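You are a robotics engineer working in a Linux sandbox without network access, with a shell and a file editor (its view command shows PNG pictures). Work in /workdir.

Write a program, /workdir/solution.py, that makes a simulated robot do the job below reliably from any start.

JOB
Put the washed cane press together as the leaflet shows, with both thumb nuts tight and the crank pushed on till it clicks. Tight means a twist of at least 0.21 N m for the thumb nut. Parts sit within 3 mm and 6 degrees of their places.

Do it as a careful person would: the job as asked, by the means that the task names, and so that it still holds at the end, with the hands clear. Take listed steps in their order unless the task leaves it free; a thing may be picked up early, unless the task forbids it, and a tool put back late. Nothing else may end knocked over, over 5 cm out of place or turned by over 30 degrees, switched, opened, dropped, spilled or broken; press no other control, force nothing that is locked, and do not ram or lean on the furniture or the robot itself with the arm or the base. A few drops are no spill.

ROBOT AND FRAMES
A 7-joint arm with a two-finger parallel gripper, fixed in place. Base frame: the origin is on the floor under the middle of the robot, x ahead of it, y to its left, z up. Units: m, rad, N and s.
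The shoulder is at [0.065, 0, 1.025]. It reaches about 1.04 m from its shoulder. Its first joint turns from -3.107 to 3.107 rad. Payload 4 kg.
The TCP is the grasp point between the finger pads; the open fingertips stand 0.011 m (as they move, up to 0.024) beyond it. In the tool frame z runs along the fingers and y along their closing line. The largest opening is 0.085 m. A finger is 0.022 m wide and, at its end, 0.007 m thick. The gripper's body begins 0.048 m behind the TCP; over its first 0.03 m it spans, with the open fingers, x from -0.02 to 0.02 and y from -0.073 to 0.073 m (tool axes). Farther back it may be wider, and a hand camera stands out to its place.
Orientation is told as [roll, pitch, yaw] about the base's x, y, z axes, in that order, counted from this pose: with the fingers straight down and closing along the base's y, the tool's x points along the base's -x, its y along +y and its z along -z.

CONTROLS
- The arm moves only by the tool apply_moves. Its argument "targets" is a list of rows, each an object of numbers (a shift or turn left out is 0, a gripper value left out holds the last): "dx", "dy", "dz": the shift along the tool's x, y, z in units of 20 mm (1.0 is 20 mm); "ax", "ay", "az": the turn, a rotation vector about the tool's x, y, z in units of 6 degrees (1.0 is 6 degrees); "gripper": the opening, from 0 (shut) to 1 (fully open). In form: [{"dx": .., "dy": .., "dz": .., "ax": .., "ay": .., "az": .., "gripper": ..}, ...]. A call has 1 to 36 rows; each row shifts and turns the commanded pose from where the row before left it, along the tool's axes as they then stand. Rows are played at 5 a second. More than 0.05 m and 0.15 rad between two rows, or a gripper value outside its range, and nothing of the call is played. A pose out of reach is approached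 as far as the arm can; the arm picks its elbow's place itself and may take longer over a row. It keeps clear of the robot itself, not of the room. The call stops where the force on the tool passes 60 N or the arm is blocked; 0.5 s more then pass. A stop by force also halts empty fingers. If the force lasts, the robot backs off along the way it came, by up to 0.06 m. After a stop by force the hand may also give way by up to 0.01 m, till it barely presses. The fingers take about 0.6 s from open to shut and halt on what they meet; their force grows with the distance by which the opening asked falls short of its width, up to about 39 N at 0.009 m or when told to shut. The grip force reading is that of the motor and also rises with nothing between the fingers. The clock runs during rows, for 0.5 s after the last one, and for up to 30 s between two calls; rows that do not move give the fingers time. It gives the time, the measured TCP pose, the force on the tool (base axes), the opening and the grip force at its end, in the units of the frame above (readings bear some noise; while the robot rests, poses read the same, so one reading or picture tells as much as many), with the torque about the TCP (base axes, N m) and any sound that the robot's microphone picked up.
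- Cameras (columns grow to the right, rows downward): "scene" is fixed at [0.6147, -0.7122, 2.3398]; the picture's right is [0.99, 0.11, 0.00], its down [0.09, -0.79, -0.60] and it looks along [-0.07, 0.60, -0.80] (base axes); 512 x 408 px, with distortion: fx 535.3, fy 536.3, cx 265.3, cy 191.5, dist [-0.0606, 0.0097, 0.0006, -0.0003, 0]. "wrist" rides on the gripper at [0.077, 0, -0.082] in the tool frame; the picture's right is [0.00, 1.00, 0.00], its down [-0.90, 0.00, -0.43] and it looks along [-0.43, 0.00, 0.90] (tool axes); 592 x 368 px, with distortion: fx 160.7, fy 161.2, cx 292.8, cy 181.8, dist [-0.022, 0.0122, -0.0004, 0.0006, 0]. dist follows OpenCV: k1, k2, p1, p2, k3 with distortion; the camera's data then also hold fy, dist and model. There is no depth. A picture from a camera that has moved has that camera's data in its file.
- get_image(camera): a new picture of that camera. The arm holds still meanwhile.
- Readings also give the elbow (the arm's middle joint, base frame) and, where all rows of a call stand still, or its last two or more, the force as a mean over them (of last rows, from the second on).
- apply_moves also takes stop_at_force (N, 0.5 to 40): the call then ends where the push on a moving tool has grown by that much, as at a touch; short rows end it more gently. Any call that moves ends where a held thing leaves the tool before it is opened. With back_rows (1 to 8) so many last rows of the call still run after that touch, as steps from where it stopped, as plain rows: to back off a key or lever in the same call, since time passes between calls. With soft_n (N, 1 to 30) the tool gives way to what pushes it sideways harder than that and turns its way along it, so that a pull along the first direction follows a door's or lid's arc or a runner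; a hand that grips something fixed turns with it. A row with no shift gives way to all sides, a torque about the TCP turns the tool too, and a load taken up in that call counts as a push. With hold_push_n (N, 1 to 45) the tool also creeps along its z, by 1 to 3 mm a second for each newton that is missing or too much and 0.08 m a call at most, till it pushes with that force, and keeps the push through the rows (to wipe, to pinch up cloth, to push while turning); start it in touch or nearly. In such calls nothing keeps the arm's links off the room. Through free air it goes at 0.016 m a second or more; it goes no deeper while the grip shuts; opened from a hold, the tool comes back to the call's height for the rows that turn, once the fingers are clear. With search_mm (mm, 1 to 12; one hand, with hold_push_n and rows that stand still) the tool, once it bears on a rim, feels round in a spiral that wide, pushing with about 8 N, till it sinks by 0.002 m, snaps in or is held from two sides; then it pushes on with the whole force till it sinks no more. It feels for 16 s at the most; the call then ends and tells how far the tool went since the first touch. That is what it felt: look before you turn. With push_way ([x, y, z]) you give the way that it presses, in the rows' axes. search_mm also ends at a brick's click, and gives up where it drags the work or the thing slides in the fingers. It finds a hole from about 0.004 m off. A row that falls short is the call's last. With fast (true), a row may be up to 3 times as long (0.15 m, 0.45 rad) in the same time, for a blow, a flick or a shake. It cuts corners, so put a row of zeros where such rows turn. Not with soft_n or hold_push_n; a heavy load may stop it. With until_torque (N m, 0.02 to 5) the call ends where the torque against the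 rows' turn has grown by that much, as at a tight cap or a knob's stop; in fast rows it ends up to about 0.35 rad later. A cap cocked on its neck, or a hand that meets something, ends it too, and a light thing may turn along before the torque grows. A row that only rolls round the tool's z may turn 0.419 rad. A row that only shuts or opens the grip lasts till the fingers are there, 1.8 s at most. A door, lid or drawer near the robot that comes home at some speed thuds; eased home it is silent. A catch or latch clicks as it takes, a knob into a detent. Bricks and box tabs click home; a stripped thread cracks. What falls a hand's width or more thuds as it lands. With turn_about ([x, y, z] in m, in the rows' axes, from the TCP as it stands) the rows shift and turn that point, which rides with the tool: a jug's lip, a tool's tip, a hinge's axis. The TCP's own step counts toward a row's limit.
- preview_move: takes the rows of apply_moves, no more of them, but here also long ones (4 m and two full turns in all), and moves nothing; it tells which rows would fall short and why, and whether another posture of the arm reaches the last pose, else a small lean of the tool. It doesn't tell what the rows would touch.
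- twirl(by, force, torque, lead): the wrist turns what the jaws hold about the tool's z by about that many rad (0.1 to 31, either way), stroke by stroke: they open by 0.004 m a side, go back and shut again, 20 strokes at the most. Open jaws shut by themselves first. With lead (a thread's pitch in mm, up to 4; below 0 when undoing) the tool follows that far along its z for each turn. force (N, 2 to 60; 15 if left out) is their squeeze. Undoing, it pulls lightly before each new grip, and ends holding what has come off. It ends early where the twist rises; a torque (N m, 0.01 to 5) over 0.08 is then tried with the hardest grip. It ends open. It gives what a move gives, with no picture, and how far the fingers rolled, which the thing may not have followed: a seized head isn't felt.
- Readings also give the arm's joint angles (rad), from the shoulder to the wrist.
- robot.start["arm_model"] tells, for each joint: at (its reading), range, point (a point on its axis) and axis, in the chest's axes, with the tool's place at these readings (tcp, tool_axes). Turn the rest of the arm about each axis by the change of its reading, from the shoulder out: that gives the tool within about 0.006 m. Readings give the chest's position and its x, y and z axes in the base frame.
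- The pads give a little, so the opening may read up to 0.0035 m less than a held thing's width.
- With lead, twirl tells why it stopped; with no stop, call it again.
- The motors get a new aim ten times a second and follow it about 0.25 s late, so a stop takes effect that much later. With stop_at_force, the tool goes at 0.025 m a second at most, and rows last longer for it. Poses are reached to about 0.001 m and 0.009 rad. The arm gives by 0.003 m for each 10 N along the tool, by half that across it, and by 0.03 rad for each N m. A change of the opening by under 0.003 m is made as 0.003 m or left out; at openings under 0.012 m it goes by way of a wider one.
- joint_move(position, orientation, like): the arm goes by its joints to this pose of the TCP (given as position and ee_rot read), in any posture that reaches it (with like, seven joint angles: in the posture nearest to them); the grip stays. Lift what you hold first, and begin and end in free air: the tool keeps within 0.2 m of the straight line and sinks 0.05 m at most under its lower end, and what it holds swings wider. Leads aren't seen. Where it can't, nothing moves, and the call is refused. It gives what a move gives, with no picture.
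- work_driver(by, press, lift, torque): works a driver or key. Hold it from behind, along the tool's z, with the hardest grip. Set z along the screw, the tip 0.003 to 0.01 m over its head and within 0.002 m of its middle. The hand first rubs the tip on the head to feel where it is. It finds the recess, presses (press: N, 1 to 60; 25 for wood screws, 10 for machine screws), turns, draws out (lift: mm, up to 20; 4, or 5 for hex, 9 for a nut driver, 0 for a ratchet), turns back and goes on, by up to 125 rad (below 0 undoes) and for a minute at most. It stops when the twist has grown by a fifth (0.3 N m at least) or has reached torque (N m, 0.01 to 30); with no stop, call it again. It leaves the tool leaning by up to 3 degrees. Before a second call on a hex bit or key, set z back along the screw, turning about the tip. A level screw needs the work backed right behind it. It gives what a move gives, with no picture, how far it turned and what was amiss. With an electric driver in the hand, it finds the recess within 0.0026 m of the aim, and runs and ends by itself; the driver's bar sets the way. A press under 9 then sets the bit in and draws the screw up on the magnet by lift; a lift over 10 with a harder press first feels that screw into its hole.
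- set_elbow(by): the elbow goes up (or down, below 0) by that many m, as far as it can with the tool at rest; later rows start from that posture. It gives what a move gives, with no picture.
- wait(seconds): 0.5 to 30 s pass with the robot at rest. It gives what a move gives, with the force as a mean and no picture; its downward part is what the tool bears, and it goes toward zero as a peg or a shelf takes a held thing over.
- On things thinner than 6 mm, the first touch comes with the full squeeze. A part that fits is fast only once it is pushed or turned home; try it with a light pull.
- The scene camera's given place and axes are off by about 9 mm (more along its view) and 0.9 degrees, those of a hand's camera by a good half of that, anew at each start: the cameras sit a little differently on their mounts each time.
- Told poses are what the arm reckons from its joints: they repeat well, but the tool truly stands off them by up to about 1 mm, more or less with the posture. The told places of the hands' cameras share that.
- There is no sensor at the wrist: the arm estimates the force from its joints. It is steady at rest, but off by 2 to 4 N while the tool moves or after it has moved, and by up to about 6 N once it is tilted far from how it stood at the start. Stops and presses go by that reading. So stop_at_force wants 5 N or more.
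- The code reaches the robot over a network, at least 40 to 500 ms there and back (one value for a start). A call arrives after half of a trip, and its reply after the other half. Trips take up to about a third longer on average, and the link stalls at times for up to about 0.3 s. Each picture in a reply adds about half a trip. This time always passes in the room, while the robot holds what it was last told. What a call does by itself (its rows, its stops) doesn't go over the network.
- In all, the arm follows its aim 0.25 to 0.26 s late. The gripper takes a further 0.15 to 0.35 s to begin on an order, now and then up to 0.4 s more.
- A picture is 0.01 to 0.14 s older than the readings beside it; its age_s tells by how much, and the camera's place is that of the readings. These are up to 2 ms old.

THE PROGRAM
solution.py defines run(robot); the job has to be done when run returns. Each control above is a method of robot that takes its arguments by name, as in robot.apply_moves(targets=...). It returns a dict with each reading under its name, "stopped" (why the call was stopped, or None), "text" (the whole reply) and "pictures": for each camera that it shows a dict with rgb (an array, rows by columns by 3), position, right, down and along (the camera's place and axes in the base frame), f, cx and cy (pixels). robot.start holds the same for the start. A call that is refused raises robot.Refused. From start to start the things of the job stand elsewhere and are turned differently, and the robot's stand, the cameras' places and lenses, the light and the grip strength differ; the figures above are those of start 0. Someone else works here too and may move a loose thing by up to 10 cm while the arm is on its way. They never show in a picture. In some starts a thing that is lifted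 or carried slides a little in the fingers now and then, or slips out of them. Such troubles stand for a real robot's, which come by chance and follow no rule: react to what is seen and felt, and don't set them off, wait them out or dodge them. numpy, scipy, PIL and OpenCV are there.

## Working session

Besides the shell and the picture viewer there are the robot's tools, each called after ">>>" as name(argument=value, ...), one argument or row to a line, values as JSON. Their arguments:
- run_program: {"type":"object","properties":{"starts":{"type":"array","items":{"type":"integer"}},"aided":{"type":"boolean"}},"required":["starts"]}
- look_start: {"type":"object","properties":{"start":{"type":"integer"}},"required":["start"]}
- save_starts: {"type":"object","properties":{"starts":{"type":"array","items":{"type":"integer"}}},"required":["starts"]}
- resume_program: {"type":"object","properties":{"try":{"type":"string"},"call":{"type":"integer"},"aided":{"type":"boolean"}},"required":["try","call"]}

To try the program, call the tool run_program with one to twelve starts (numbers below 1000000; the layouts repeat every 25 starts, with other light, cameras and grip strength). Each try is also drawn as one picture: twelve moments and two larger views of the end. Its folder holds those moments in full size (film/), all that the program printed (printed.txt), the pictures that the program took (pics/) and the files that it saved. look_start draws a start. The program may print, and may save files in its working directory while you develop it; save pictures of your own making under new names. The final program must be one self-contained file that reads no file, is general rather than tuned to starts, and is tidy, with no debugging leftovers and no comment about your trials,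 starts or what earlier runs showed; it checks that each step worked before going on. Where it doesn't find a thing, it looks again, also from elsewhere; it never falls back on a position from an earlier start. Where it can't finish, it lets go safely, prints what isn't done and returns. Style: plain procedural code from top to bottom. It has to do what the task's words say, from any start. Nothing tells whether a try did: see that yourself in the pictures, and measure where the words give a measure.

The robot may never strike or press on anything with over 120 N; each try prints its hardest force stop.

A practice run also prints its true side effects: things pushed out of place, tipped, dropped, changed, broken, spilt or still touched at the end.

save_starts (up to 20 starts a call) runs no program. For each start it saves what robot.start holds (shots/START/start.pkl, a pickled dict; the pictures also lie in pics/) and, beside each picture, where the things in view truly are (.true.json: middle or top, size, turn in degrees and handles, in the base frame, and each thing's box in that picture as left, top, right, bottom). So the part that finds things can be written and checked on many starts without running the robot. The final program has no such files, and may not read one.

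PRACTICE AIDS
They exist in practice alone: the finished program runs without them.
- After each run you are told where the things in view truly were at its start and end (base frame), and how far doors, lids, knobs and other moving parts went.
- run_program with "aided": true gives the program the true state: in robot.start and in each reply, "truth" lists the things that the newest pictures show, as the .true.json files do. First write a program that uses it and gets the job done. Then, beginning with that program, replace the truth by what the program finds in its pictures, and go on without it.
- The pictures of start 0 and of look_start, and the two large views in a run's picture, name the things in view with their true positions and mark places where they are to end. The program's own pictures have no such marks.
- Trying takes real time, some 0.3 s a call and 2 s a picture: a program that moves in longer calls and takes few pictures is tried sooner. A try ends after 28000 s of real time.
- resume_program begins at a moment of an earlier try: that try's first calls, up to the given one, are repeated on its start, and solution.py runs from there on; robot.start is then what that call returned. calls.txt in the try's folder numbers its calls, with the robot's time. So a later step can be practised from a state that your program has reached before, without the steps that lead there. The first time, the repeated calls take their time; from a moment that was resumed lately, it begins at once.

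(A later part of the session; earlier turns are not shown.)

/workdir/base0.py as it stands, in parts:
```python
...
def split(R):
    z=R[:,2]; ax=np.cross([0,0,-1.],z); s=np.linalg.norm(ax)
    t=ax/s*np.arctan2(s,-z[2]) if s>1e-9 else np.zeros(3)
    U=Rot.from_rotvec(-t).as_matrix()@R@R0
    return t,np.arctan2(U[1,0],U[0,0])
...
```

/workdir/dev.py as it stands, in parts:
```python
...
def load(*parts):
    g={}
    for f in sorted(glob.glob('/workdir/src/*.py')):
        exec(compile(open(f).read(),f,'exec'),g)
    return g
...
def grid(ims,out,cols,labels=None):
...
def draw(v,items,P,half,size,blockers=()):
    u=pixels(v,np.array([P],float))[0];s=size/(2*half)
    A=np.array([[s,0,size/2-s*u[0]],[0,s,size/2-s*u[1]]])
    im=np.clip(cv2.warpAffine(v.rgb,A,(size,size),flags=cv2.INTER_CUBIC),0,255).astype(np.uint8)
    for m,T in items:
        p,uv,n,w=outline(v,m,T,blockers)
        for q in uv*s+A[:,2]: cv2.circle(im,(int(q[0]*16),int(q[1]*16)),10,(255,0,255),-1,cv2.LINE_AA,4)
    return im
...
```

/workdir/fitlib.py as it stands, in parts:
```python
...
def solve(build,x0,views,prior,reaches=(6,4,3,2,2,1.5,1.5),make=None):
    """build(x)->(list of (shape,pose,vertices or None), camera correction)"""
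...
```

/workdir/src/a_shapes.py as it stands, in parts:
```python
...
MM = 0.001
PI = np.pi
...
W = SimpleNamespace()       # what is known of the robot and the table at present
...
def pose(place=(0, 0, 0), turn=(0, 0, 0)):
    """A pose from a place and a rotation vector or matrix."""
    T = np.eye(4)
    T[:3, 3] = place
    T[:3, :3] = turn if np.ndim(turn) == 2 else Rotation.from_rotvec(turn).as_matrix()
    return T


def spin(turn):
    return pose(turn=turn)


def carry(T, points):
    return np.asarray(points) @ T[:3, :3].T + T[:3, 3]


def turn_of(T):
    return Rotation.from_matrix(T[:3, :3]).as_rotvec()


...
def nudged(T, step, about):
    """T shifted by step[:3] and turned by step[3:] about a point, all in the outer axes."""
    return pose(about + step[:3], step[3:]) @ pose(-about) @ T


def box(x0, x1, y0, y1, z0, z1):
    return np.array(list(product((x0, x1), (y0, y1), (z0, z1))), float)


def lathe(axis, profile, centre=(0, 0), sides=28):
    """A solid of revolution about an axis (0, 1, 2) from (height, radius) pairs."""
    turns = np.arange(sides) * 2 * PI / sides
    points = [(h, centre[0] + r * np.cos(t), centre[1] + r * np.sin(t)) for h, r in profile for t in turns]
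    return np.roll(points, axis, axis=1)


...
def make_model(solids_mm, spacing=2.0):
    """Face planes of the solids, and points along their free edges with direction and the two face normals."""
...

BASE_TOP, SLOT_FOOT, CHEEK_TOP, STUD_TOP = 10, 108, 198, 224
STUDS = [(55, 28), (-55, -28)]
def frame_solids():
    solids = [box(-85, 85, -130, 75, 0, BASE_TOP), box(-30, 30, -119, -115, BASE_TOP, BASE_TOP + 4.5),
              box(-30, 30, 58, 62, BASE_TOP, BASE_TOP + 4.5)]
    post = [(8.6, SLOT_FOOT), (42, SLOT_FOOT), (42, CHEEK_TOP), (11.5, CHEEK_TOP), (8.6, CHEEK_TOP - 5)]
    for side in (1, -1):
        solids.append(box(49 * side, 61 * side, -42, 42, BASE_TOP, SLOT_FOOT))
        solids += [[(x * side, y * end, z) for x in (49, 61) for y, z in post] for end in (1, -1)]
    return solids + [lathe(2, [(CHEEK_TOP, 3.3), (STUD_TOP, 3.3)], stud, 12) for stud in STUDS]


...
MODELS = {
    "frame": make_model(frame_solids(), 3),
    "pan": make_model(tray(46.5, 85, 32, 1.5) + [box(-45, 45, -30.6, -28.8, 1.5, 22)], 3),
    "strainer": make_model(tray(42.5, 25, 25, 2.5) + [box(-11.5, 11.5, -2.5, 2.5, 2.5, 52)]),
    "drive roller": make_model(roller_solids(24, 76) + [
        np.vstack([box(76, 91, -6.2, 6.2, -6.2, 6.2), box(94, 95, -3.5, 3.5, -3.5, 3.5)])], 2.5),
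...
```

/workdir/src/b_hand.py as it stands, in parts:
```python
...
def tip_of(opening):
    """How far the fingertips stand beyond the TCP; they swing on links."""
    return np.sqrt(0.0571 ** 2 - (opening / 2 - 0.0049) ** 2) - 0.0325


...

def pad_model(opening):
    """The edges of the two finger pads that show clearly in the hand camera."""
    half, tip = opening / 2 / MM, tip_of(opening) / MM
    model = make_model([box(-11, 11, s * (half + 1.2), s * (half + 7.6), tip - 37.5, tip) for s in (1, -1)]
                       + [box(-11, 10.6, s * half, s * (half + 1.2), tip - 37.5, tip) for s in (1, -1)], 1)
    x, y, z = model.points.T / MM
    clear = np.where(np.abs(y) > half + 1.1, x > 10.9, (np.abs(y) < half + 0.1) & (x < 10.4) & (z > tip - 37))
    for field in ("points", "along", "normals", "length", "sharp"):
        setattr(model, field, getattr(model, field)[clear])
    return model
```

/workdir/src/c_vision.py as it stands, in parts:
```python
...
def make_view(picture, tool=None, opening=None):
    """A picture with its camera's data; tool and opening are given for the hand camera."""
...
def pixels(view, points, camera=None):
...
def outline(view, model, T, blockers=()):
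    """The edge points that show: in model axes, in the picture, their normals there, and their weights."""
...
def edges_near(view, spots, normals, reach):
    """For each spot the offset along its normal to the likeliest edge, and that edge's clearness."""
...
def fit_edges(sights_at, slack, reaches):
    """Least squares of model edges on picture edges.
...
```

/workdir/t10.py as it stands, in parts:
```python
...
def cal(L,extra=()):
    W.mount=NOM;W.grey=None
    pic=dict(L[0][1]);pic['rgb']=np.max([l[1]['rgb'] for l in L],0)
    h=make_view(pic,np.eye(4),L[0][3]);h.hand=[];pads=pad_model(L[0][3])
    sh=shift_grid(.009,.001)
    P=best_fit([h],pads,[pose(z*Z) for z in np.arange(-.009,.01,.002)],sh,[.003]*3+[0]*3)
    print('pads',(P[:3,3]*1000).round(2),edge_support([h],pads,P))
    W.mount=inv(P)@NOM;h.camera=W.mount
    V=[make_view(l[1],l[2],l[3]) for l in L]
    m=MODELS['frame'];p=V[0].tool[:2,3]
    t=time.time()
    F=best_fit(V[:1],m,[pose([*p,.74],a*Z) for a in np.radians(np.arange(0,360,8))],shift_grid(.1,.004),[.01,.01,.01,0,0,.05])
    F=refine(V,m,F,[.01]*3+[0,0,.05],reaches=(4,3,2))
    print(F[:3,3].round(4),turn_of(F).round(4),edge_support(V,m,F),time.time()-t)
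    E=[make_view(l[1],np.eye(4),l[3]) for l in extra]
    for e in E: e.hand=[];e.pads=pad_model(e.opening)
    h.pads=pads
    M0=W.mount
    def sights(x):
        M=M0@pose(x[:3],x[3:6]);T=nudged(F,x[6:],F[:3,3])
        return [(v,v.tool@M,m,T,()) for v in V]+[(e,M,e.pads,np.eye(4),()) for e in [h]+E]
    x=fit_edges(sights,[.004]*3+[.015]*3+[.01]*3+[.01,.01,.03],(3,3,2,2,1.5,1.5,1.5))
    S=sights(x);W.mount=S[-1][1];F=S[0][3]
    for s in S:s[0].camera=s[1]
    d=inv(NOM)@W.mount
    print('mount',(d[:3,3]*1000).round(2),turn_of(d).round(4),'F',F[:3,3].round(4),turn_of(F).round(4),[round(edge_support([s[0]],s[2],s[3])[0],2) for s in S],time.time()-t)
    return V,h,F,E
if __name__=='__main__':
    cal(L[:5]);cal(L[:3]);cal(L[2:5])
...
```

>>> run_program(
  starts=[0,1,2,3,4,5,6,10,15,17,19,24],
  aided=true,
)

```text
start 0: the program ran to its end; ended at 59 s after 30 calls; force stops 0; side effects: none; picture: runs/009_start0/film.png
truly, at the start (base frame, m): juice pan middle [0.111, 0.568, 0.756], turned 135.0 degrees; pulp strainer middle [0.457, 0.532, 0.766], turned 12.0 degrees; drive roller middle [0.697, 0.284, 0.773], turned 107.0 degrees; bearing block middle [0.556, 0.507, 0.758], turned -104.0 degrees; bearing block middle [0.391, 0.239, 0.758], turned 133.0 degrees; pressure roller middle [0.748, 0.364, 0.773], turned 58.0 degrees; top yoke middle [0.485, 0.722, 0.767], turned 95.0 degrees; thumb nut middle [0.377, 0.475, 0.749], turned 8.0 degrees; thumb nut middle [0.287, 0.471, 0.749], turned 112.0 degrees; press crank middle [0.638, 0.154, 0.753], turned 22.0 degrees
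truly, at the end (base frame, m): juice pan middle [0.111, 0.568, 0.756], turned 135.0 degrees; pulp strainer middle [0.457, 0.532, 0.766], turned 12.0 degrees; drive roller middle [0.697, 0.284, 0.773], turned 107.0 degrees; bearing block middle [0.556, 0.507, 0.758], turned -104.0 degrees; bearing block middle [0.391, 0.239, 0.758], turned 133.0 degrees; pressure roller middle [0.748, 0.364, 0.773], turned 58.0 degrees; top yoke middle [0.485, 0.722, 0.767], turned 95.0 degrees; thumb nut middle [0.377, 0.475, 0.749], turned 8.0 degrees; thumb nut middle [0.287, 0.471, 0.749], turned 112.0 degrees; press crank middle [0.638, 0.154, 0.753], turned 22.0 degrees; yoke rest middle [0.294, 0.64, 0.752], turned -45.0 degrees

start 1: the program ran to its end; ended at 59 s after 30 calls; force stops 0; side effects: none; picture: runs/009_start1/film.png
truly, at the start (base frame, m): juice pan middle [0.281, 0.4, 0.756], turned 114.0 degrees; pulp strainer middle [0.408, 0.521, 0.766], turned -178.0 degrees; drive roller middle [0.599, 0.192, 0.773], turned 88.0 degrees; bearing block middle [0.569, 0.039, 0.758], turned -158.0 degrees; bearing block middle [0.48, 0.146, 0.758], turned -130.0 degrees; pressure roller middle [0.673, 0.25, 0.773], turned 39.0 degrees; top yoke middle [0.274, 0.692, 0.771], turned -72.0 degrees; thumb nut middle [0.159, 0.587, 0.749], turned -44.0 degrees; thumb nut middle [0.236, 0.558, 0.749], turned -118.0 degrees; press crank middle [0.727, 0.036, 0.753], turned 74.0 degrees
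truly, at the end (base frame, m): juice pan middle [0.281, 0.4, 0.756], turned 114.0 degrees; pulp strainer middle [0.408, 0.521, 0.766], turned -178.0 degrees; drive roller middle [0.599, 0.192, 0.773], turned 88.0 degrees; bearing block middle [0.569, 0.039, 0.758], turned -158.0 degrees; bearing block middle [0.48, 0.146, 0.758], turned -130.0 degrees; pressure roller middle [0.673, 0.25, 0.773], turned 39.0 degrees; top yoke middle [0.274, 0.692, 0.771], turned -72.0 degrees; thumb nut middle [0.159, 0.587, 0.749], turned -44.0 degrees; thumb nut middle [0.236, 0.558, 0.749], turned -118.0 degrees; press crank middle [0.727, 0.036, 0.753], turned 74.0 degrees; yoke rest middle [0.286, 0.645, 0.752], turned -31.0 degrees

start 2: the program ran to its end; ended at 65 s after 30 calls; force stops 0; side effects: none; picture: runs/009_start2/film.png
truly, at the start (base frame, m): juice pan middle [0.356, 0.513, 0.756], turned 13.0 degrees; pulp strainer middle [0.46, 0.219, 0.766], turned -138.0 degrees; drive roller middle [0.496, -0.116, 0.773], turned 21.0 degrees; bearing block middle [0.343, 0.271, 0.758], turned -13.0 degrees; bearing block middle [0.645, 0.067, 0.758], turned 35.0 degrees; pressure roller middle [0.58, -0.161, 0.773], turned -27.0 degrees; top yoke middle [0.658, 0.339, 0.771], turned -116.0 degrees; thumb nut middle [0.45, 0.312, 0.749], turned 25.0 degrees; thumb nut middle [0.558, 0.209, 0.749], turned -60.0 degrees; press crank middle [0.345, -0.211, 0.753], turned -7.0 degrees
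truly, at the end (base frame, m): juice pan middle [0.356, 0.513, 0.756], turned 13.0 degrees; pulp strainer middle [0.46, 0.219, 0.766], turned -138.0 degrees; drive roller middle [0.496, -0.116, 0.773], turned 21.0 degrees; bearing block middle [0.343, 0.271, 0.758], turned -13.0 degrees; bearing block middle [0.645, 0.067, 0.758], turned 35.0 degrees; pressure roller middle [0.58, -0.161, 0.773], turned -27.0 degrees; top yoke middle [0.658, 0.339, 0.771], turned -116.0 degrees; thumb nut middle [0.45, 0.312, 0.749], turned 25.0 degrees; thumb nut middle [0.558, 0.209, 0.749], turned -60.0 degrees; press crank middle [0.345, -0.211, 0.753], turned -7.0 degrees

start 3: the program ran to its end; ended at 61 s after 30 calls; force stops 0; side effects: none; picture: runs/009_start3/film.png
truly, at the start (base frame, m): juice pan middle [0.283, 0.298, 0.756], turned 79.0 degrees; pulp strainer middle [0.65, 0.504, 0.766], turned -117.0 degrees; drive roller middle [0.713, 0.156, 0.773], turned 118.0 degrees; bearing block middle [0.537, 0.173, 0.758], turned -15.0 degrees; bearing block middle [0.606, 0.077, 0.758], turned -27.0 degrees; pressure roller middle [0.747, 0.244, 0.773], turned 69.0 degrees; top yoke middle [0.377, 0.461, 0.767], turned 56.0 degrees; thumb nut middle [0.168, 0.515, 0.749], turned -51.0 degrees; thumb nut middle [0.08, 0.553, 0.749], turned 35.0 degrees; press crank middle [0.687, -0.049, 0.753], turned 43.0 degrees; yoke rest middle [0.294, 0.569, 0.752], turned -45.0 degrees
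truly, at the end (base frame, m): juice pan middle [0.283, 0.298, 0.756], turned 79.0 degrees; pulp strainer middle [0.65, 0.504, 0.766], turned -117.0 degrees; drive roller middle [0.713, 0.156, 0.773], turned 118.0 degrees; bearing block middle [0.537, 0.173, 0.758], turned -15.0 degrees; bearing block middle [0.606, 0.077, 0.758], turned -27.0 degrees; pressure roller middle [0.747, 0.244, 0.773], turned 69.0 degrees; top yoke middle [0.377, 0.461, 0.767], turned 56.0 degrees; thumb nut middle [0.168, 0.515, 0.749], turned -51.0 degrees; thumb nut middle [0.08, 0.553, 0.749], turned 35.0 degrees; press crank middle [0.687, -0.049, 0.753], turned 43.0 degrees; yoke rest middle [0.294, 0.569, 0.752], turned -45.0 degrees

start 4: the program ran to its end; ended at 76 s after 30 calls; force stops 0; side effects: none; picture: runs/009_start4/film.png
truly, at the start (base frame, m): juice pan middle [0.37, 0.22, 0.756], turned -15.0 degrees; pulp strainer middle [0.579, -0.002, 0.766], turned -83.0 degrees; drive roller middle [0.555, -0.368, 0.773], turned 27.0 degrees; bearing block middle [0.682, -0.134, 0.758], turned 146.0 degrees; bearing block middle [0.417, -0.005, 0.758], turned 165.0 degrees; pressure roller middle [0.643, -0.404, 0.773], turned -22.0 degrees; top yoke middle [0.393, -0.115, 0.767], turned 11.0 degrees; thumb nut middle [0.506, 0.254, 0.749], turned -86.0 degrees; thumb nut middle [0.371, 0.073, 0.749], turned 61.0 degrees; press crank middle [0.355, -0.552, 0.753], turned -6.0 degrees; yoke rest middle [0.56, 0.145, 0.752], turned -90.0 degrees
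truly, at the end (base frame, m): juice pan middle [0.37, 0.22, 0.756], turned -15.0 degrees; pulp strainer middle [0.579, -0.002, 0.766], turned -83.0 degrees; drive roller middle [0.555, -0.368, 0.773], turned 27.0 degrees; bearing block middle [0.682, -0.134, 0.758], turned 146.0 degrees; bearing block middle [0.417, -0.005, 0.758], turned 165.0 degrees; pressure roller middle [0.643, -0.404, 0.773], turned -22.0 degrees; top yoke middle [0.393, -0.115, 0.767], turned 11.0 degrees; thumb nut middle [0.506, 0.254, 0.749], turned -86.0 degrees; thumb nut middle [0.371, 0.073, 0.749], turned 61.0 degrees; press crank middle [0.355, -0.552, 0.753], turned -6.0 degrees; yoke rest middle [0.56, 0.145, 0.752], turned -90.0 degrees

start 5: the program ran to its end; ended at 60 s after 30 calls; force stops 0; side effects: none; picture: runs/009_start5/film.png
truly, at the start (base frame, m): juice pan middle [0.188, 0.344, 0.756], turned -142.0 degrees; pulp strainer middle [0.395, 0.404, 0.766], turned 142.0 degrees; drive roller middle [0.747, 0.074, 0.773], turned 125.0 degrees; bearing block middle [0.5, 0.43, 0.758], turned -10.0 degrees; bearing block middle [0.442, 0.182, 0.758], turned -6.0 degrees; pressure roller middle [0.77, 0.166, 0.773], turned 77.0 degrees; top yoke middle [0.19, 0.577, 0.767], turned -155.0 degrees; thumb nut middle [0.334, 0.184, 0.749], turned 76.0 degrees; thumb nut middle [0.355, 0.262, 0.749], turned 37.0 degrees; press crank middle [0.716, -0.117, 0.753], turned 73.0 degrees
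truly, at the end (base frame, m): juice pan middle [0.188, 0.344, 0.756], turned -142.0 degrees; pulp strainer middle [0.395, 0.404, 0.766], turned 142.0 degrees; drive roller middle [0.747, 0.074, 0.773], turned 125.0 degrees; bearing block middle [0.5, 0.43, 0.758], turned -10.0 degrees; bearing block middle [0.442, 0.182, 0.758], turned -6.0 degrees; pressure roller middle [0.77, 0.166, 0.773], turned 77.0 degrees; top yoke middle [0.19, 0.577, 0.767], turned -155.0 degrees; thumb nut middle [0.334, 0.184, 0.749], turned 76.0 degrees; thumb nut middle [0.355, 0.262, 0.749], turned 37.0 degrees; press crank middle [0.716, -0.117, 0.753], turned 73.0 degrees; yoke rest middle [0.329, 0.534, 0.752], turned -45.0 degrees

start 6: the program ran to its end; ended at 66 s after 30 calls; force stops 0; side effects: none; picture: runs/009_start6/film.png
truly, at the start (base frame, m): juice pan middle [0.472, 0.49, 0.756], turned 118.0 degrees; pulp strainer middle [0.663, 0.423, 0.766], turned 9.0 degrees; drive roller middle [0.632, 0.174, 0.773], turned 78.0 degrees; bearing block middle [0.239, 0.303, 0.758], turned -26.0 degrees; bearing block middle [0.363, 0.288, 0.758], turned 61.0 degrees; pressure roller middle [0.716, 0.219, 0.773], turned 29.0 degrees; top yoke middle [0.332, 0.636, 0.766], turned 171.0 degrees; thumb nut middle [0.232, 0.47, 0.749], turned -62.0 degrees; thumb nut middle [0.087, 0.421, 0.749], turned 81.0 degrees; press crank middle [0.677, -0.011, 0.753], turned 35.0 degrees
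truly, at the end (base frame, m): juice pan middle [0.472, 0.49, 0.756], turned 118.0 degrees; pulp strainer middle [0.663, 0.423, 0.766], turned 9.0 degrees; drive roller middle [0.632, 0.174, 0.773], turned 78.0 degrees; bearing block middle [0.239, 0.303, 0.758], turned -26.0 degrees; bearing block middle [0.363, 0.288, 0.758], turned 61.0 degrees; pressure roller middle [0.716, 0.219, 0.773], turned 29.0 degrees; top yoke middle [0.332, 0.636, 0.766], turned 171.0 degrees; thumb nut middle [0.232, 0.47, 0.749], turned -62.0 degrees; thumb nut middle [0.087, 0.421, 0.749], turned 81.0 degrees; press crank middle [0.677, -0.011, 0.753], turned 35.0 degrees; yoke rest middle [0.307, 0.572, 0.752], turned -40.0 degrees

start 10: the program ran to its end; ended at 63 s after 30 calls; force stops 0; side effects: none; picture: runs/009_start10/film.png
truly, at the start (base frame, m): juice pan middle [0.485, 0.486, 0.756], turned 89.0 degrees; pulp strainer middle [0.253, 0.367, 0.766], turned -165.0 degrees; drive roller middle [0.644, 0.181, 0.773], turned 116.0 degrees; bearing block middle [0.433, 0.168, 0.758], turned -56.0 degrees; bearing block middle [0.296, 0.267, 0.758], turned 2.0 degrees; pressure roller middle [0.681, 0.268, 0.773], turned 68.0 degrees; top yoke middle [0.219, 0.548, 0.766], turned 73.0 degrees; thumb nut middle [0.421, 0.649, 0.749], turned -163.0 degrees; thumb nut middle [0.119, 0.408, 0.749], turned 172.0 degrees; press crank middle [0.737, -0.038, 0.753], turned 8.0 degrees; yoke rest middle [0.293, 0.569, 0.752], turned -45.0 degrees
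truly, at the end (base frame, m): juice pan middle [0.485, 0.486, 0.756], turned 89.0 degrees; pulp strainer middle [0.253, 0.367, 0.766], turned -165.0 degrees; drive roller middle [0.644, 0.181, 0.773], turned 116.0 degrees; bearing block middle [0.433, 0.168, 0.758], turned -56.0 degrees; bearing block middle [0.296, 0.267, 0.758], turned 2.0 degrees; pressure roller middle [0.681, 0.268, 0.773], turned 68.0 degrees; top yoke middle [0.219, 0.548, 0.766], turned 73.0 degrees; thumb nut middle [0.421, 0.649, 0.749], turned -163.0 degrees; thumb nut middle [0.119, 0.408, 0.749], turned 172.0 degrees; press crank middle [0.737, -0.038, 0.753], turned 8.0 degrees; yoke rest middle [0.293, 0.569, 0.752], turned -45.0 degrees

start 15: the program ran to its end; ended at 77 s after 30 calls; force stops 0; side effects: none; picture: runs/009_start15/film.png
truly, at the start (base frame, m): juice pan middle [0.284, 0.348, 0.756], turned 130.0 degrees; pulp strainer middle [0.51, 0.525, 0.766], turned -106.0 degrees; drive roller middle [0.662, 0.186, 0.773], turned 109.0 degrees; bearing block middle [0.492, 0.1, 0.758], turned 57.0 degrees; bearing block middle [0.532, 0.221, 0.758], turned 105.0 degrees; pressure roller middle [0.709, 0.268, 0.773], turned 60.0 degrees; top yoke middle [0.181, 0.653, 0.77], turned 14.0 degrees; thumb nut middle [0.198, 0.387, 0.749], turned -48.0 degrees; thumb nut middle [0.178, 0.477, 0.749], turned -102.0 degrees; press crank middle [0.68, -0.013, 0.753], turned 28.0 degrees
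truly, at the end (base frame, m): juice pan middle [0.284, 0.348, 0.756], turned 130.0 degrees; pulp strainer middle [0.51, 0.525, 0.766], turned -106.0 degrees; drive roller middle [0.662, 0.186, 0.773], turned 109.0 degrees; bearing block middle [0.532, 0.221, 0.758], turned 105.0 degrees; pressure roller middle [0.709, 0.268, 0.773], turned 60.0 degrees; top yoke middle [0.181, 0.653, 0.77], turned 14.0 degrees; thumb nut middle [0.198, 0.387, 0.749], turned -48.0 degrees; thumb nut middle [0.178, 0.477, 0.749], turned -102.0 degrees; press crank middle [0.68, -0.013, 0.753], turned 28.0 degrees; yoke rest middle [0.207, 0.613, 0.752], turned -62.0 degrees

start 17: the program ran to its end; ended at 67 s after 30 calls; force stops 0; side effects: none; picture: runs/009_start17/film.png
truly, at the start (base frame, m): juice pan middle [0.385, 0.16, 0.756], turned -83.0 degrees; pulp strainer middle [0.369, 0.036, 0.766], turned -141.0 degrees; drive roller middle [0.482, -0.298, 0.773], turned 40.0 degrees; bearing block middle [0.365, -0.316, 0.758], turned -60.0 degrees; bearing block middle [0.344, -0.099, 0.758], turned 107.0 degrees; pressure roller middle [0.575, -0.314, 0.773], turned -9.0 degrees; top yoke middle [0.623, 0.133, 0.766], turned -102.0 degrees; thumb nut middle [0.544, 0.003, 0.749], turned -171.0 degrees; thumb nut middle [0.5, 0.317, 0.749], turned -100.0 degrees; press crank middle [0.505, -0.504, 0.753], turned 23.0 degrees
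truly, at the end (base frame, m): juice pan middle [0.385, 0.16, 0.756], turned -83.0 degrees; pulp strainer middle [0.369, 0.036, 0.766], turned -141.0 degrees; drive roller middle [0.482, -0.298, 0.773], turned 40.0 degrees; bearing block middle [0.365, -0.316, 0.758], turned -60.0 degrees; bearing block middle [0.344, -0.099, 0.758], turned 107.0 degrees; pressure roller middle [0.575, -0.314, 0.773], turned -9.0 degrees; top yoke middle [0.623, 0.133, 0.766], turned -102.0 degrees; thumb nut middle [0.544, 0.003, 0.749], turned -171.0 degrees; thumb nut middle [0.5, 0.317, 0.749], turned -100.0 degrees; press crank middle [0.505, -0.504, 0.753], turned 23.0 degrees; yoke rest middle [0.572, 0.161, 0.752], turned -117.0 degrees

start 19: the program ran to its end; ended at 64 s after 30 calls; force stops 0; side effects: none; picture: runs/009_start19/film.png
truly, at the start (base frame, m): juice pan middle [0.37, 0.344, 0.756], turned 161.0 degrees; pulp strainer middle [0.547, 0.495, 0.766], turned 80.0 degrees; drive roller middle [0.705, 0.114, 0.773], turned 138.0 degrees; bearing block middle [0.559, 0.08, 0.758], turned -96.0 degrees; bearing block middle [0.451, 0.093, 0.758], turned 51.0 degrees; pressure roller middle [0.707, 0.209, 0.773], turned 89.0 degrees; top yoke middle [0.369, 0.692, 0.767], turned 106.0 degrees; thumb nut middle [0.266, 0.414, 0.749], turned -70.0 degrees; thumb nut middle [0.134, 0.461, 0.749], turned 106.0 degrees; press crank middle [0.752, -0.097, 0.753], turned 67.0 degrees
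truly, at the end (base frame, m): juice pan middle [0.37, 0.344, 0.756], turned 161.0 degrees; pulp strainer middle [0.547, 0.495, 0.766], turned 80.0 degrees; drive roller middle [0.705, 0.114, 0.773], turned 138.0 degrees; bearing block middle [0.559, 0.08, 0.758], turned -96.0 degrees; bearing block middle [0.451, 0.093, 0.758], turned 51.0 degrees; pressure roller middle [0.707, 0.209, 0.773], turned 89.0 degrees; top yoke middle [0.369, 0.692, 0.767], turned 106.0 degrees; thumb nut middle [0.266, 0.414, 0.749], turned -70.0 degrees; thumb nut middle [0.134, 0.461, 0.749], turned 106.0 degrees; press crank middle [0.752, -0.097, 0.753], turned 67.0 degrees; yoke rest middle [0.329, 0.534, 0.752], turned -45.0 degrees

start 24: the program ran to its end; ended at 70 s after 30 calls; force stops 0; side effects: none; picture: runs/009_start24/film.png
truly, at the start (base frame, m): juice pan middle [0.478, 0.387, 0.756], turned -45.0 degrees; pulp strainer middle [0.23, 0.335, 0.766], turned -127.0 degrees; drive roller middle [0.705, 0.15, 0.773], turned 94.0 degrees; bearing block middle [0.322, 0.213, 0.758], turned 40.0 degrees; bearing block middle [0.464, 0.057, 0.758], turned -51.0 degrees; pressure roller middle [0.773, 0.217, 0.773], turned 45.0 degrees; top yoke middle [0.382, 0.651, 0.766], turned 15.0 degrees; thumb nut middle [0.33, 0.273, 0.749], turned -61.0 degrees; thumb nut middle [0.117, 0.405, 0.749], turned 117.0 degrees; press crank middle [0.653, -0.063, 0.753], turned 46.0 degrees
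truly, at the end (base frame, m): juice pan middle [0.478, 0.387, 0.756], turned -45.0 degrees; pulp strainer middle [0.23, 0.335, 0.766], turned -127.0 degrees; drive roller middle [0.705, 0.15, 0.773], turned 94.0 degrees; bearing block middle [0.322, 0.213, 0.758], turned 40.0 degrees; bearing block middle [0.464, 0.057, 0.758], turned -51.0 degrees; pressure roller middle [0.773, 0.217, 0.773], turned 45.0 degrees; top yoke middle [0.382, 0.651, 0.766], turned 15.0 degrees; thumb nut middle [0.33, 0.273, 0.749], turned -61.0 degrees; thumb nut middle [0.117, 0.405, 0.749], turned 117.0 degrees; press crank middle [0.653, -0.063, 0.753], turned 46.0 degrees; yoke rest middle [0.329, 0.534, 0.752], turned -45.0 degrees
```

```bash
cd /workdir; cat > t11.py <<'E'
from t10 import *
SS=[0,1,2,3,4,5,6,10,15,17,19,24]
out={};ims=[]
for s in SS:
    L=pickle.load(open(f'runs/009_start{s}/log.pkl','rb'))
    L5=[L[2],L[0],L[1],L[3],L[4]]
    print(s,end=' ');V,h,F,E=cal(L5);out[s]=(W.mount,F)
    ims.append(draw(h,[(h.pads,np.eye(4))],[0,.04,0],36,500))
pickle.dump(out,open('cal3.pkl','wb'));grid(ims,'v/g1.png',4,SS)
E
python t11.py | grep mount | sed 's/np.float64//g'
```

```text
mount [-2.41 -1.73 -5.01] [0.0057 0.0094 0.0025] F [0.5309 0.3882 0.7403] [-9.000e-04 -2.000e-04 -7.863e-01] [(0.71), (0.68), (0.57), (0.65), (0.63), (0.64)] 2.8574531078338623
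mount [-3.89 -4.62 -2.6 ] [-0.0083 -0.0008 -0.0024] F [0.5306 0.3885 0.7402] [-1.500e-03 -2.000e-04 -7.861e-01] [(0.69), (0.62), (0.67), (0.69), (0.64), (0.64)] 2.728383779525757
mount [ 1.72  5.6  -1.52] [-0.0062  0.0045 -0.004 ] F [0.5501 0.0508 0.7403] [ 3.0000e-04 -4.0000e-04 -1.5694e+00] [(0.64), (0.59), (0.67), (0.66), (0.59), (0.63)] 2.6993513107299805
mount [-2.29  1.79 -0.76] [ 0.0025 -0.0003 -0.0025] F [0.5307 0.318  0.7405] [-7.00e-04 -6.00e-04 -7.85e-01] [(0.72), (0.65), (0.63), (0.69), (0.6), (0.64)] 3.0005242824554443
mount [ 0.13 -2.13  4.46] [0.0048 0.0043 0.0004] F [ 0.5497 -0.1999  0.7397] [-0.0016  0.     -1.5708] [(0.67), (0.53), (0.51), (0.63), (0.59), (0.63)] 2.9147934913635254
mount [-0.18  0.25  5.32] [ 0.0086 -0.0049 -0.002 ] F [0.5654 0.2822 0.7405] [-0.0017  0.0008 -0.7873] [(0.77), (0.63), (0.68), (0.7), (0.59), (0.64)] 2.8864364624023438
mount [ 0.96  3.56 -5.47] [-0.002   0.0016 -0.0026] F [0.5306 0.318  0.7406] [-2.000e-04 -1.400e-03 -7.849e-01] [(0.71), (0.69), (0.71), (0.68), (0.68), (0.66)] 2.7672297954559326
mount [-4.41  1.13 -3.01] [-0.0088  0.0073 -0.0039] F [0.5306 0.3172 0.7402] [-4.000e-04 -1.000e-03 -7.889e-01] [(0.63), (0.59), (0.62), (0.63), (0.62), (0.65)] 2.8416316509246826
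mount [-1.17 -1.77 -1.7 ] [ 0.0021  0.0054 -0.0031] F [0.4948 0.3534 0.7399] [-0.0012 -0.     -0.7885] [(0.61), (0.53), (0.62), (0.56), (0.58), (0.61)] 2.3881242275238037
mount [ 0.18  1.84 -5.84] [-0.0019 -0.0016 -0.0031] F [ 0.5502 -0.0997  0.7409] [-2.0000e-04  5.0000e-04 -1.5684e+00] [(0.74), (0.64), (0.74), (0.7), (0.64), (0.65)] 2.334350347518921
mount [-2.12 -2.18 -3.42] [0.0037 0.0002 0.0066] F [0.5653 0.2829 0.7403] [-1.000e-04  8.000e-04 -7.783e-01] [(0.67), (0.63), (0.7), (0.67), (0.61), (0.65)] 2.543898582458496
mount [0.95 2.97 1.25] [ 0.0052 -0.0048 -0.0004] F [0.5655 0.2825 0.7404] [-9.000e-04  6.000e-04 -7.846e-01] [(0.69), (0.63), (0.62), (0.68), (0.6), (0.65)] 2.665583848953247
```

View /workdir/v/g1.png

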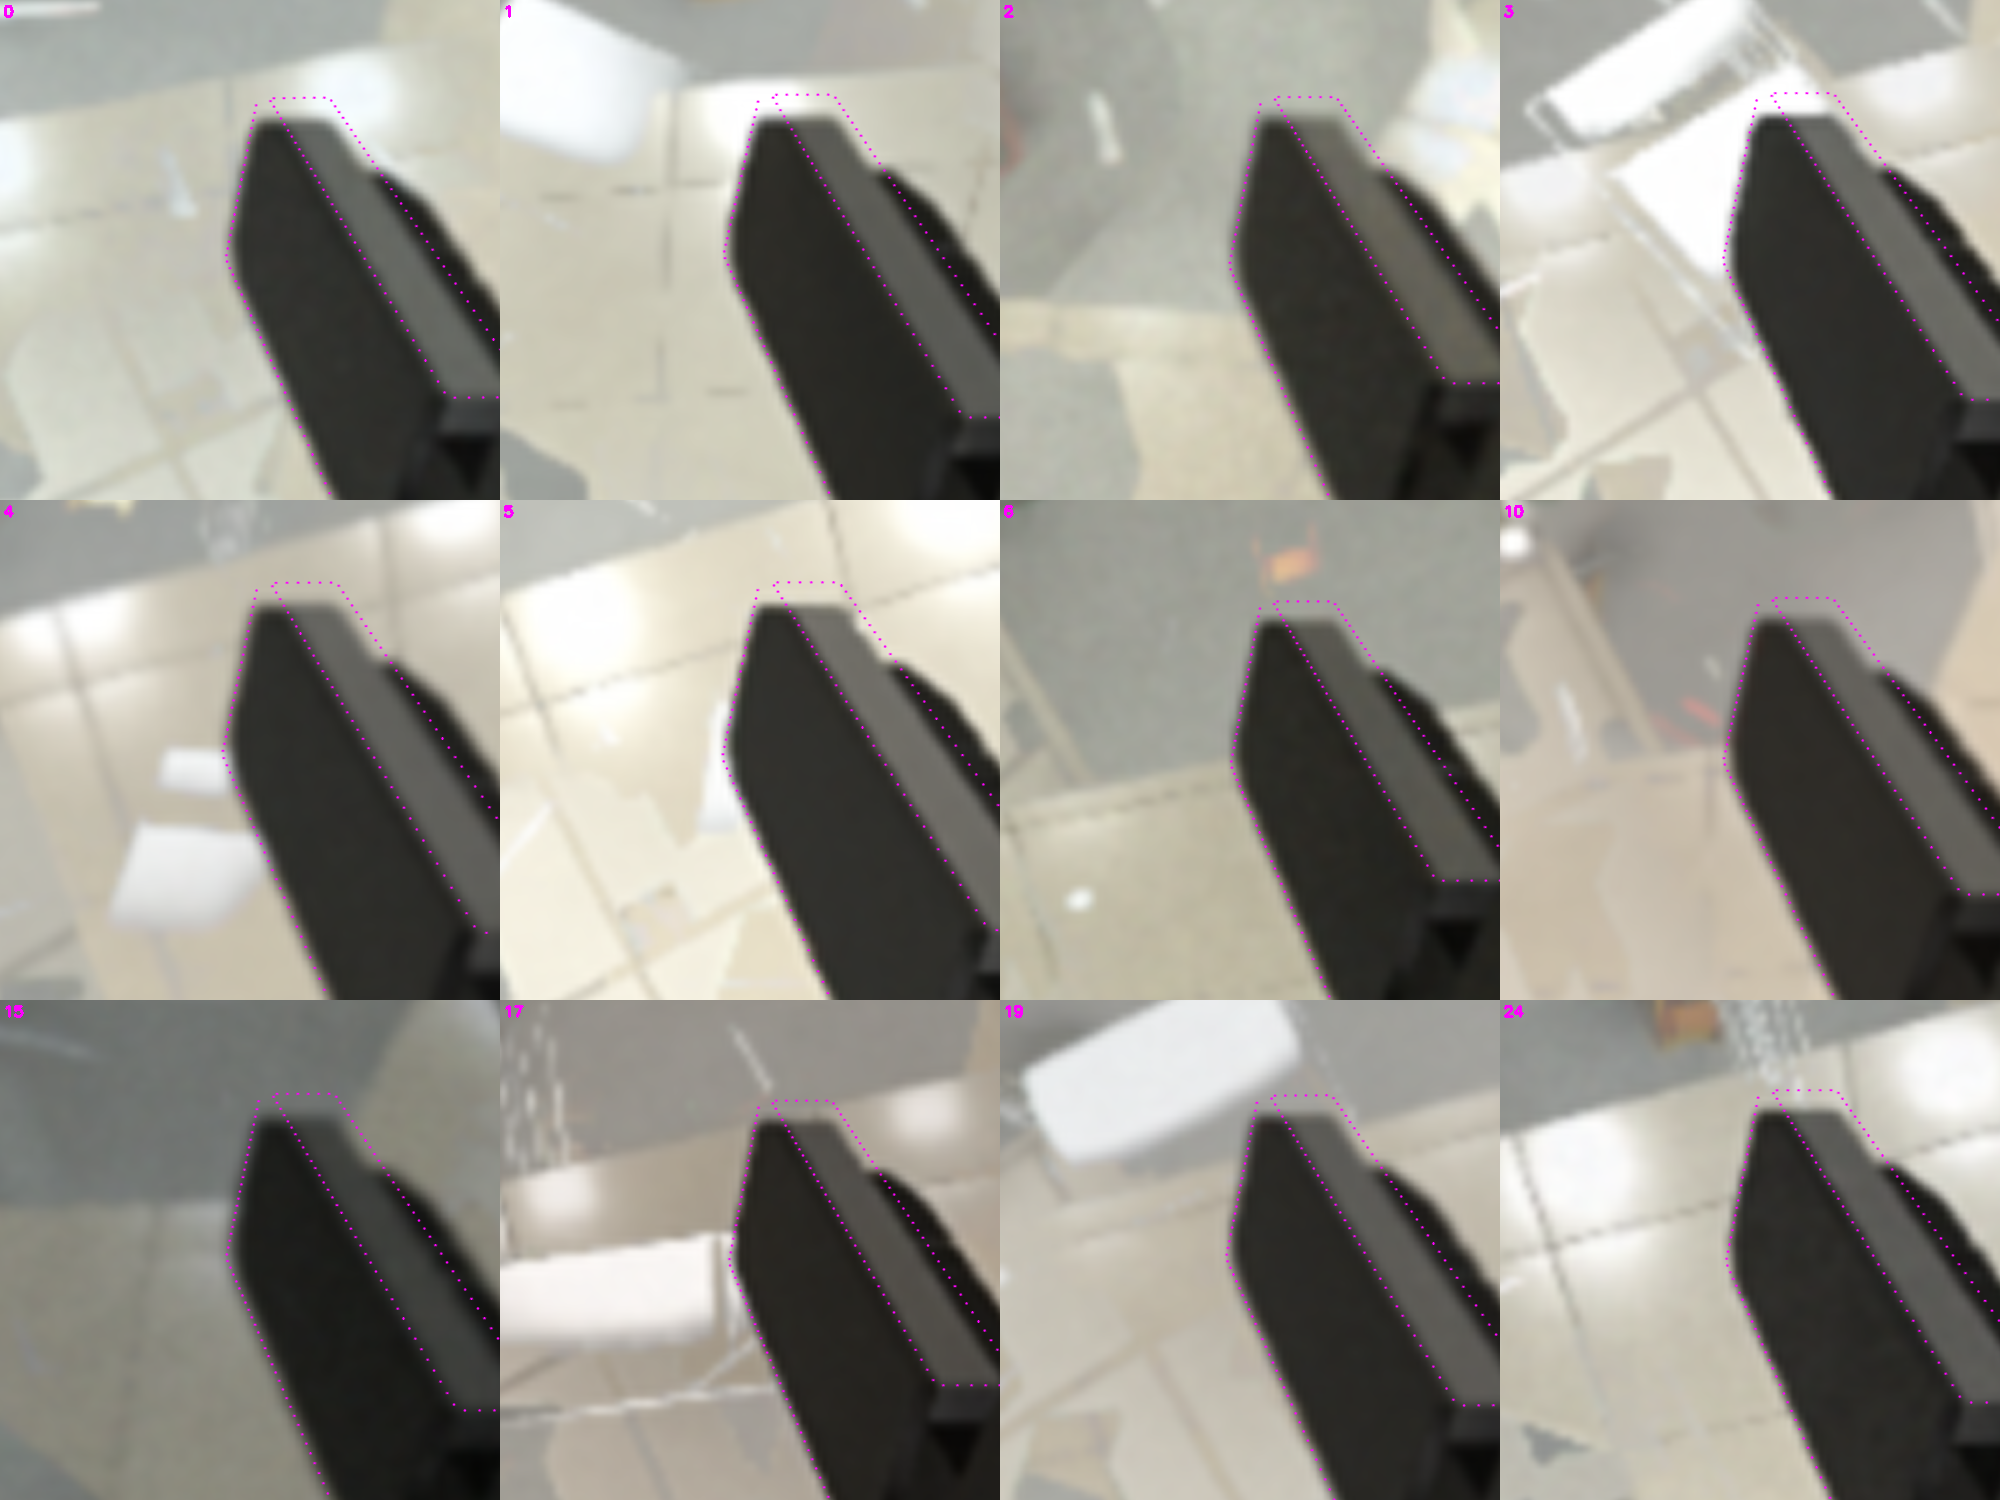

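```bash
cd /workdir; cat > t12.py <<'E'
from dev import *
from scipy.optimize import least_squares
C=pickle.load(open('cal3.pkl','rb'))
def snapF(F):
    a=np.round(turn_of(F)[2]/(PI/4))*PI/4;R=spin(a*Z);p=carry(inv(R),F[:3,3]);p[:2]=np.round(p[:2]/.05)*.05;p[2]=.74
    return pose(carry(R,p),a*Z)
D={}
for s,(M,F) in C.items():
    L=pickle.load(open(f'runs/009_start{s}/log.pkl','rb'));W.mount=M;W.grey=None
    pic=dict(L[0][1]);pic['rgb']=np.max([l[1]['rgb'] for l in L[:5]],0);h=make_view(pic,np.eye(4),L[0][3]);h.hand=[]
    V=[make_view(l[1],l[2],l[3]) for l in L[:5]];G=snapF(F);print(s,((G-F)[:3,3]*1e3).round(1),end=' ')
    def sights(x): return [(v,v.tool@M@pose(x[:3],x[3:6]),MODELS['frame'],nudged(G,np.r_[x[6:9],0,0,0],G[:3,3]),()) for v in V]
    x=fit_edges(sights,[.004]*3+[.015]*3+[.001,.001,0],(2,2,1.5,1.5));M2=M@pose(x[:3],x[3:6]);print((x*1e3).round(1))
    h.camera=M2
    for v in V: v.camera=v.tool@M2
    D[s]=(h,V,nudged(G,np.r_[x[6:9],0,0,0],G[:3,3]))
def shapefit(make,p0,items,names,reach=(3,2,1.5)):
    p=np.array(p0,float)
    for r in reach:
        m=make(p);J=[];res=[];wt=[]
        ms=[make(p+.02*e) for e in np.eye(len(p))]
        for v,T,bl in items:
            pts,uv,n,w=outline(v,m,T,bl)
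            if len(pts)==0: continue
            off,cl=edges_near(v,uv,n,r)
            from scipy.spatial import cKDTree
            cols=[]
            for k in ms:
                j=cKDTree(k.points).query(pts)[1];d=k.points[j]-pts;d-=k.along[j]*(d*k.along[j]).sum(1)[:,None]
                cols.append(((pixels(v,carry(T,pts+d))-uv)*n).sum(1)/.02*(norm(d,axis=1)<1e-4))
            J.append(np.column_stack(cols));res.append(off);wt.append(w*cl)
        J=np.vstack(J);res=np.concatenate(res);wt=np.concatenate(wt);st=np.zeros(len(p))
        for _ in range(6):
            t=J.T*(wt/(1+((res-J@st)/(.3*r))**2));st=np.linalg.solve(t@J+np.eye(len(p))*.5,t@res)
        p+=st
    print(dict(zip(names,p.round(2).tolist())));return p
if __name__=='__main__':
    def pad(p):
        half,tip=42.55,tip_of(.0851)/MM
        model=make_model([box(-p[0],p[1],s*(half+p[2]),s*(half+p[3]),tip-p[4],tip-p[5]) for s in(1,-1)]+[box(-p[0],p[1]-.4,s*(half+p[6]),s*(half+p[2]),tip-p[4],tip-p[5]) for s in(1,-1)],1)
        x,y,z=model.points.T/MM
        clear=np.where(np.abs(y)>half+p[2]-.1,x>p[1]-.1,(np.abs(y)<half+p[6]+.1)&(x<p[1]-.6)&(z>tip-p[4]+.5))
        for f in("points","along","normals","length","sharp"): setattr(model,f,getattr(model,f)[clear])
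        return model
    shapefit(pad,[11,11,1.2,7.6,37.5,3,0],[(h,np.eye(4),()) for h,V,G in D.values()],'far near sil thick base tip inner'.split())
    def fr(p):
        bx,y0,y1,bt,xi,xo,cy,top,sl,foot,chy,chz,sr,st=p
        solids=[box(-bx,bx,-y0,y1,0,bt)]
        post=[(sl,foot),(cy,foot),(cy,top),(chy,top),(sl,chz)]
        for side in(1,-1):
            solids.append(box(xi*side,xo*side,-cy,cy,bt,foot));solids+=[[(x*side,y*end,z) for x in(xi,xo) for y,z in post] for end in(1,-1)]
        return make_model(solids+[lathe(2,[(top,sr),(st,sr)],stud,12) for stud in STUDS],3)
    shapefit(fr,[85,130,75,10,49,61,42,198,8.6,108,11.5,193,3.3,224],[(v,G,()) for h,V,G in D.values() for v in V],'bx y0 y1 bt xi xo cy top sl foot chy chz sr st'.split())
E
python t12.py
```

```text
0 [-0.5  0.7 -0.3] [-0.2 -0.3  0.1 -0.6  0.8 -0.7  0.4 -0.6  0. ]
1 [-0.3  0.4 -0.2] [-0.1 -0.2  0.2 -0.3  0.4 -0.2  0.3 -0.2  0. ]
2 [-0.1 -0.8 -0.3] [ 0.1 -0.6 -0.  -1.8 -0.5  1.3  0.   0.8  0. ]
3 [-0.3  0.2 -0.5] [ 0.  -0.6  0.2 -1.3 -0.2  0.3  0.3 -0.   0. ]
4 [ 0.3 -0.1  0.3] [ 0.  -0.2 -0.6 -1.3 -0.1  0.3 -0.1  0.2  0. ]
5 [ 0.3  0.7 -0.5] [-0.1 -0.2  0.5  0.   0.7 -2.1 -0.3 -0.5  0. ]
6 [-0.2  0.2 -0.6] [ 0.1 -0.5  0.4 -0.8 -0.6  1.   0.   0.   0. ]
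10 [-0.3  1.  -0.2] [-0.3 -0.3 -0.  -1.   1.7 -2.7  0.3 -0.8  0. ]
15 [0.2 0.2 0.1] [-0.3 -0.3 -0.3 -1.3  1.3 -2.3 -0.   0.1  0. ]
17 [-0.2 -0.3 -0.9] [ 0.2 -0.5  0.7 -0.5 -0.9  1.9  0.3  0.2  0. ]
19 [ 0.4 -0.  -0.3] [ 0.6 -0.4  0.1 -1.  -3.1  6.1 -0.2  0.1  0. ]
24 [ 0.1  0.4 -0.4] [ 0.  -0.4  0.3 -0.9 -0.2  0.5  0.  -0.3  0. ]
{'far': 8.01, 'near': 10.92, 'sil': 1.61, 'thick': 6.79, 'base': 37.01, 'tip': 2.86, 'inner': -1.22}
{'bx': 85.17, 'y0': 130.2, 'y1': 74.94, 'bt': 9.64, 'xi': 48.62, 'xo': 61.08, 'cy': 42.0, 'top': 198.06, 'sl': 8.51, 'foot': 107.61, 'chy': 11.35, 'chz': 192.68, 'sr': 3.72, 'st': 222.88}
```

```bash
cd /workdir; sed -i 's/s\*(half+p\[6\])/s*half/; s/half+p\[6\]+.1/half+.1/; s/\[11,11,1.2,7.6,37.5,3,0\]/[11,11,1.2,7.6,37.5,3]/' t12.py; python t12.py | tail -2
python - <<'E'
s=open('/workdir/src/b_hand.py').read()
i=s.index('def pad_model')
s=s[:i]+'''def pad_model():
    """The edges of the two open finger pads that show clearly in the hand camera."""
    model = make_model([box(-11, 11, s * 44.1, s * 49.3, -26.5, 7.6) for s in (1, -1)]
                       + [box(-11, 10.6, s * 42.4, s * 44.1, -26.5, 7.6) for s in (1, -1)], 1)
    x, y, z = model.points.T / MM
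    clear = np.where(np.abs(y) > 44, x > 10.9, (np.abs(y) < 42.5) & (x < 10.4) & (z > -26))
    for field in ("points", "along", "normals", "length", "sharp"):
        setattr(model, field, getattr(model, field)[clear])
    return model
'''
open('/workdir/src/b_hand.py','w').write(s)
E
python -c "
from dev import *
print(tip_of(.0851))"
sed -i 's/pad_model(L\[0\]\[3\])/pad_model()/' t10.py; sed -i 's/lathe(2, \[(CHEEK_TOP, 3.3), (STUD_TOP, 3.3)\]/lathe(2, [(CHEEK_TOP, 3.7), (STUD_TOP, 3.7)]/; s/= 10, 108, 198, 224/= 10, 108, 198, 223/' src/a_shapes.py; python t11.py | grep mount | sed 's/np.float64//g'
```

```text
{'far': 10.52, 'near': 9.12, 'sil': 2.79, 'thick': 8.12, 'base': 35.51, 'tip': 0.27}
{'bx': 85.17, 'y0': 130.2, 'y1': 74.94, 'bt': 9.64, 'xi': 48.62, 'xo': 61.08, 'cy': 42.0, 'top': 198.06, 'sl': 8.51, 'foot': 107.61, 'chy': 11.35, 'chz': 192.68, 'sr': 3.72, 'st': 222.88}
0.010428865580166452
mount [-2.39 -2.24 -4.94] [0.0044 0.0093 0.0026] F [0.5309 0.3882 0.7399] [-0.0014  0.     -0.7861] [(0.71), (0.68), (0.58), (0.65), (0.63), (0.77)] 3.1117560863494873
mount [-3.85 -3.85 -4.57] [-0.0088 -0.001  -0.0019] F [0.5306 0.3885 0.7423] [-1.400e-03 -2.000e-04 -7.864e-01] [(0.7), (0.62), (0.67), (0.69), (0.65), (0.79)] 3.133596658706665
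mount [ 1.94  6.29 -3.33] [-0.0067  0.0034 -0.0019] F [0.5501 0.0507 0.7423] [ 3.0000e-04 -4.0000e-04 -1.5718e+00] [(0.64), (0.6), (0.68), (0.66), (0.6), (0.71)] 3.352993965148926
mount [-2.38  1.35 -0.61] [ 0.0015  0.0001 -0.003 ] F [0.5306 0.318  0.7401] [-9.00e-04 -4.00e-04 -7.84e-01] [(0.72), (0.65), (0.63), (0.68), (0.61), (0.8)] 3.5506322383880615
mount [ 0.23 -2.59  4.41] [0.0035 0.0038 0.0014] F [ 0.5497 -0.2     0.7394] [-1.8000e-03  6.0000e-04 -1.5716e+00] [(0.67), (0.54), (0.53), (0.64), (0.59), (0.72)] 3.173778772354126
mount [-0.2  -0.14  5.72] [ 0.0081 -0.0048 -0.0021] F [0.5654 0.2822 0.74  ] [-0.0019  0.0008 -0.7871] [(0.77), (0.63), (0.68), (0.7), (0.59), (0.8)] 2.7219016551971436
mount [ 1.03  3.27 -5.12] [-0.0024  0.0013 -0.0018] F [0.5306 0.3181 0.7401] [-2.000e-04 -1.400e-03 -7.855e-01] [(0.71), (0.7), (0.71), (0.68), (0.68), (0.79)] 2.2631564140319824
mount [-4.19  1.8  -4.96] [-0.0095  0.0062 -0.0017] F [0.5306 0.3171 0.7422] [-5.000e-04 -7.000e-04 -7.913e-01] [(0.63), (0.6), (0.61), (0.63), (0.62), (0.75)] 2.415968656539917
mount [-1.26 -2.16 -1.51] [ 0.0013  0.0057 -0.0036] F [0.4948 0.3534 0.7394] [-1.400e-03  4.000e-04 -7.878e-01] [(0.61), (0.54), (0.62), (0.57), (0.58), (0.69)] 2.257019281387329
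mount [ 0.18  1.42 -5.67] [-0.0028 -0.0016 -0.0031] F [ 0.5502 -0.0997  0.7404] [-6.0000e-04  6.0000e-04 -1.5687e+00] [(0.73), (0.64), (0.74), (0.69), (0.65), (0.81)] 2.4656760692596436
mount [-2.15 -2.55 -3.07] [0.0032 0.0004 0.0064] F [0.5652 0.2829 0.7398] [-2.000e-04  9.000e-04 -7.782e-01] [(0.67), (0.64), (0.69), (0.67), (0.61), (0.78)] 2.2734508514404297
mount [ 0.97  3.77 -0.93] [ 0.0046 -0.0049 -0.0001] F [0.5656 0.2824 0.7427] [-1.00e-03  7.00e-04 -7.85e-01] [(0.7), (0.62), (0.62), (0.69), (0.6), (0.8)] 2.2509217262268066
```

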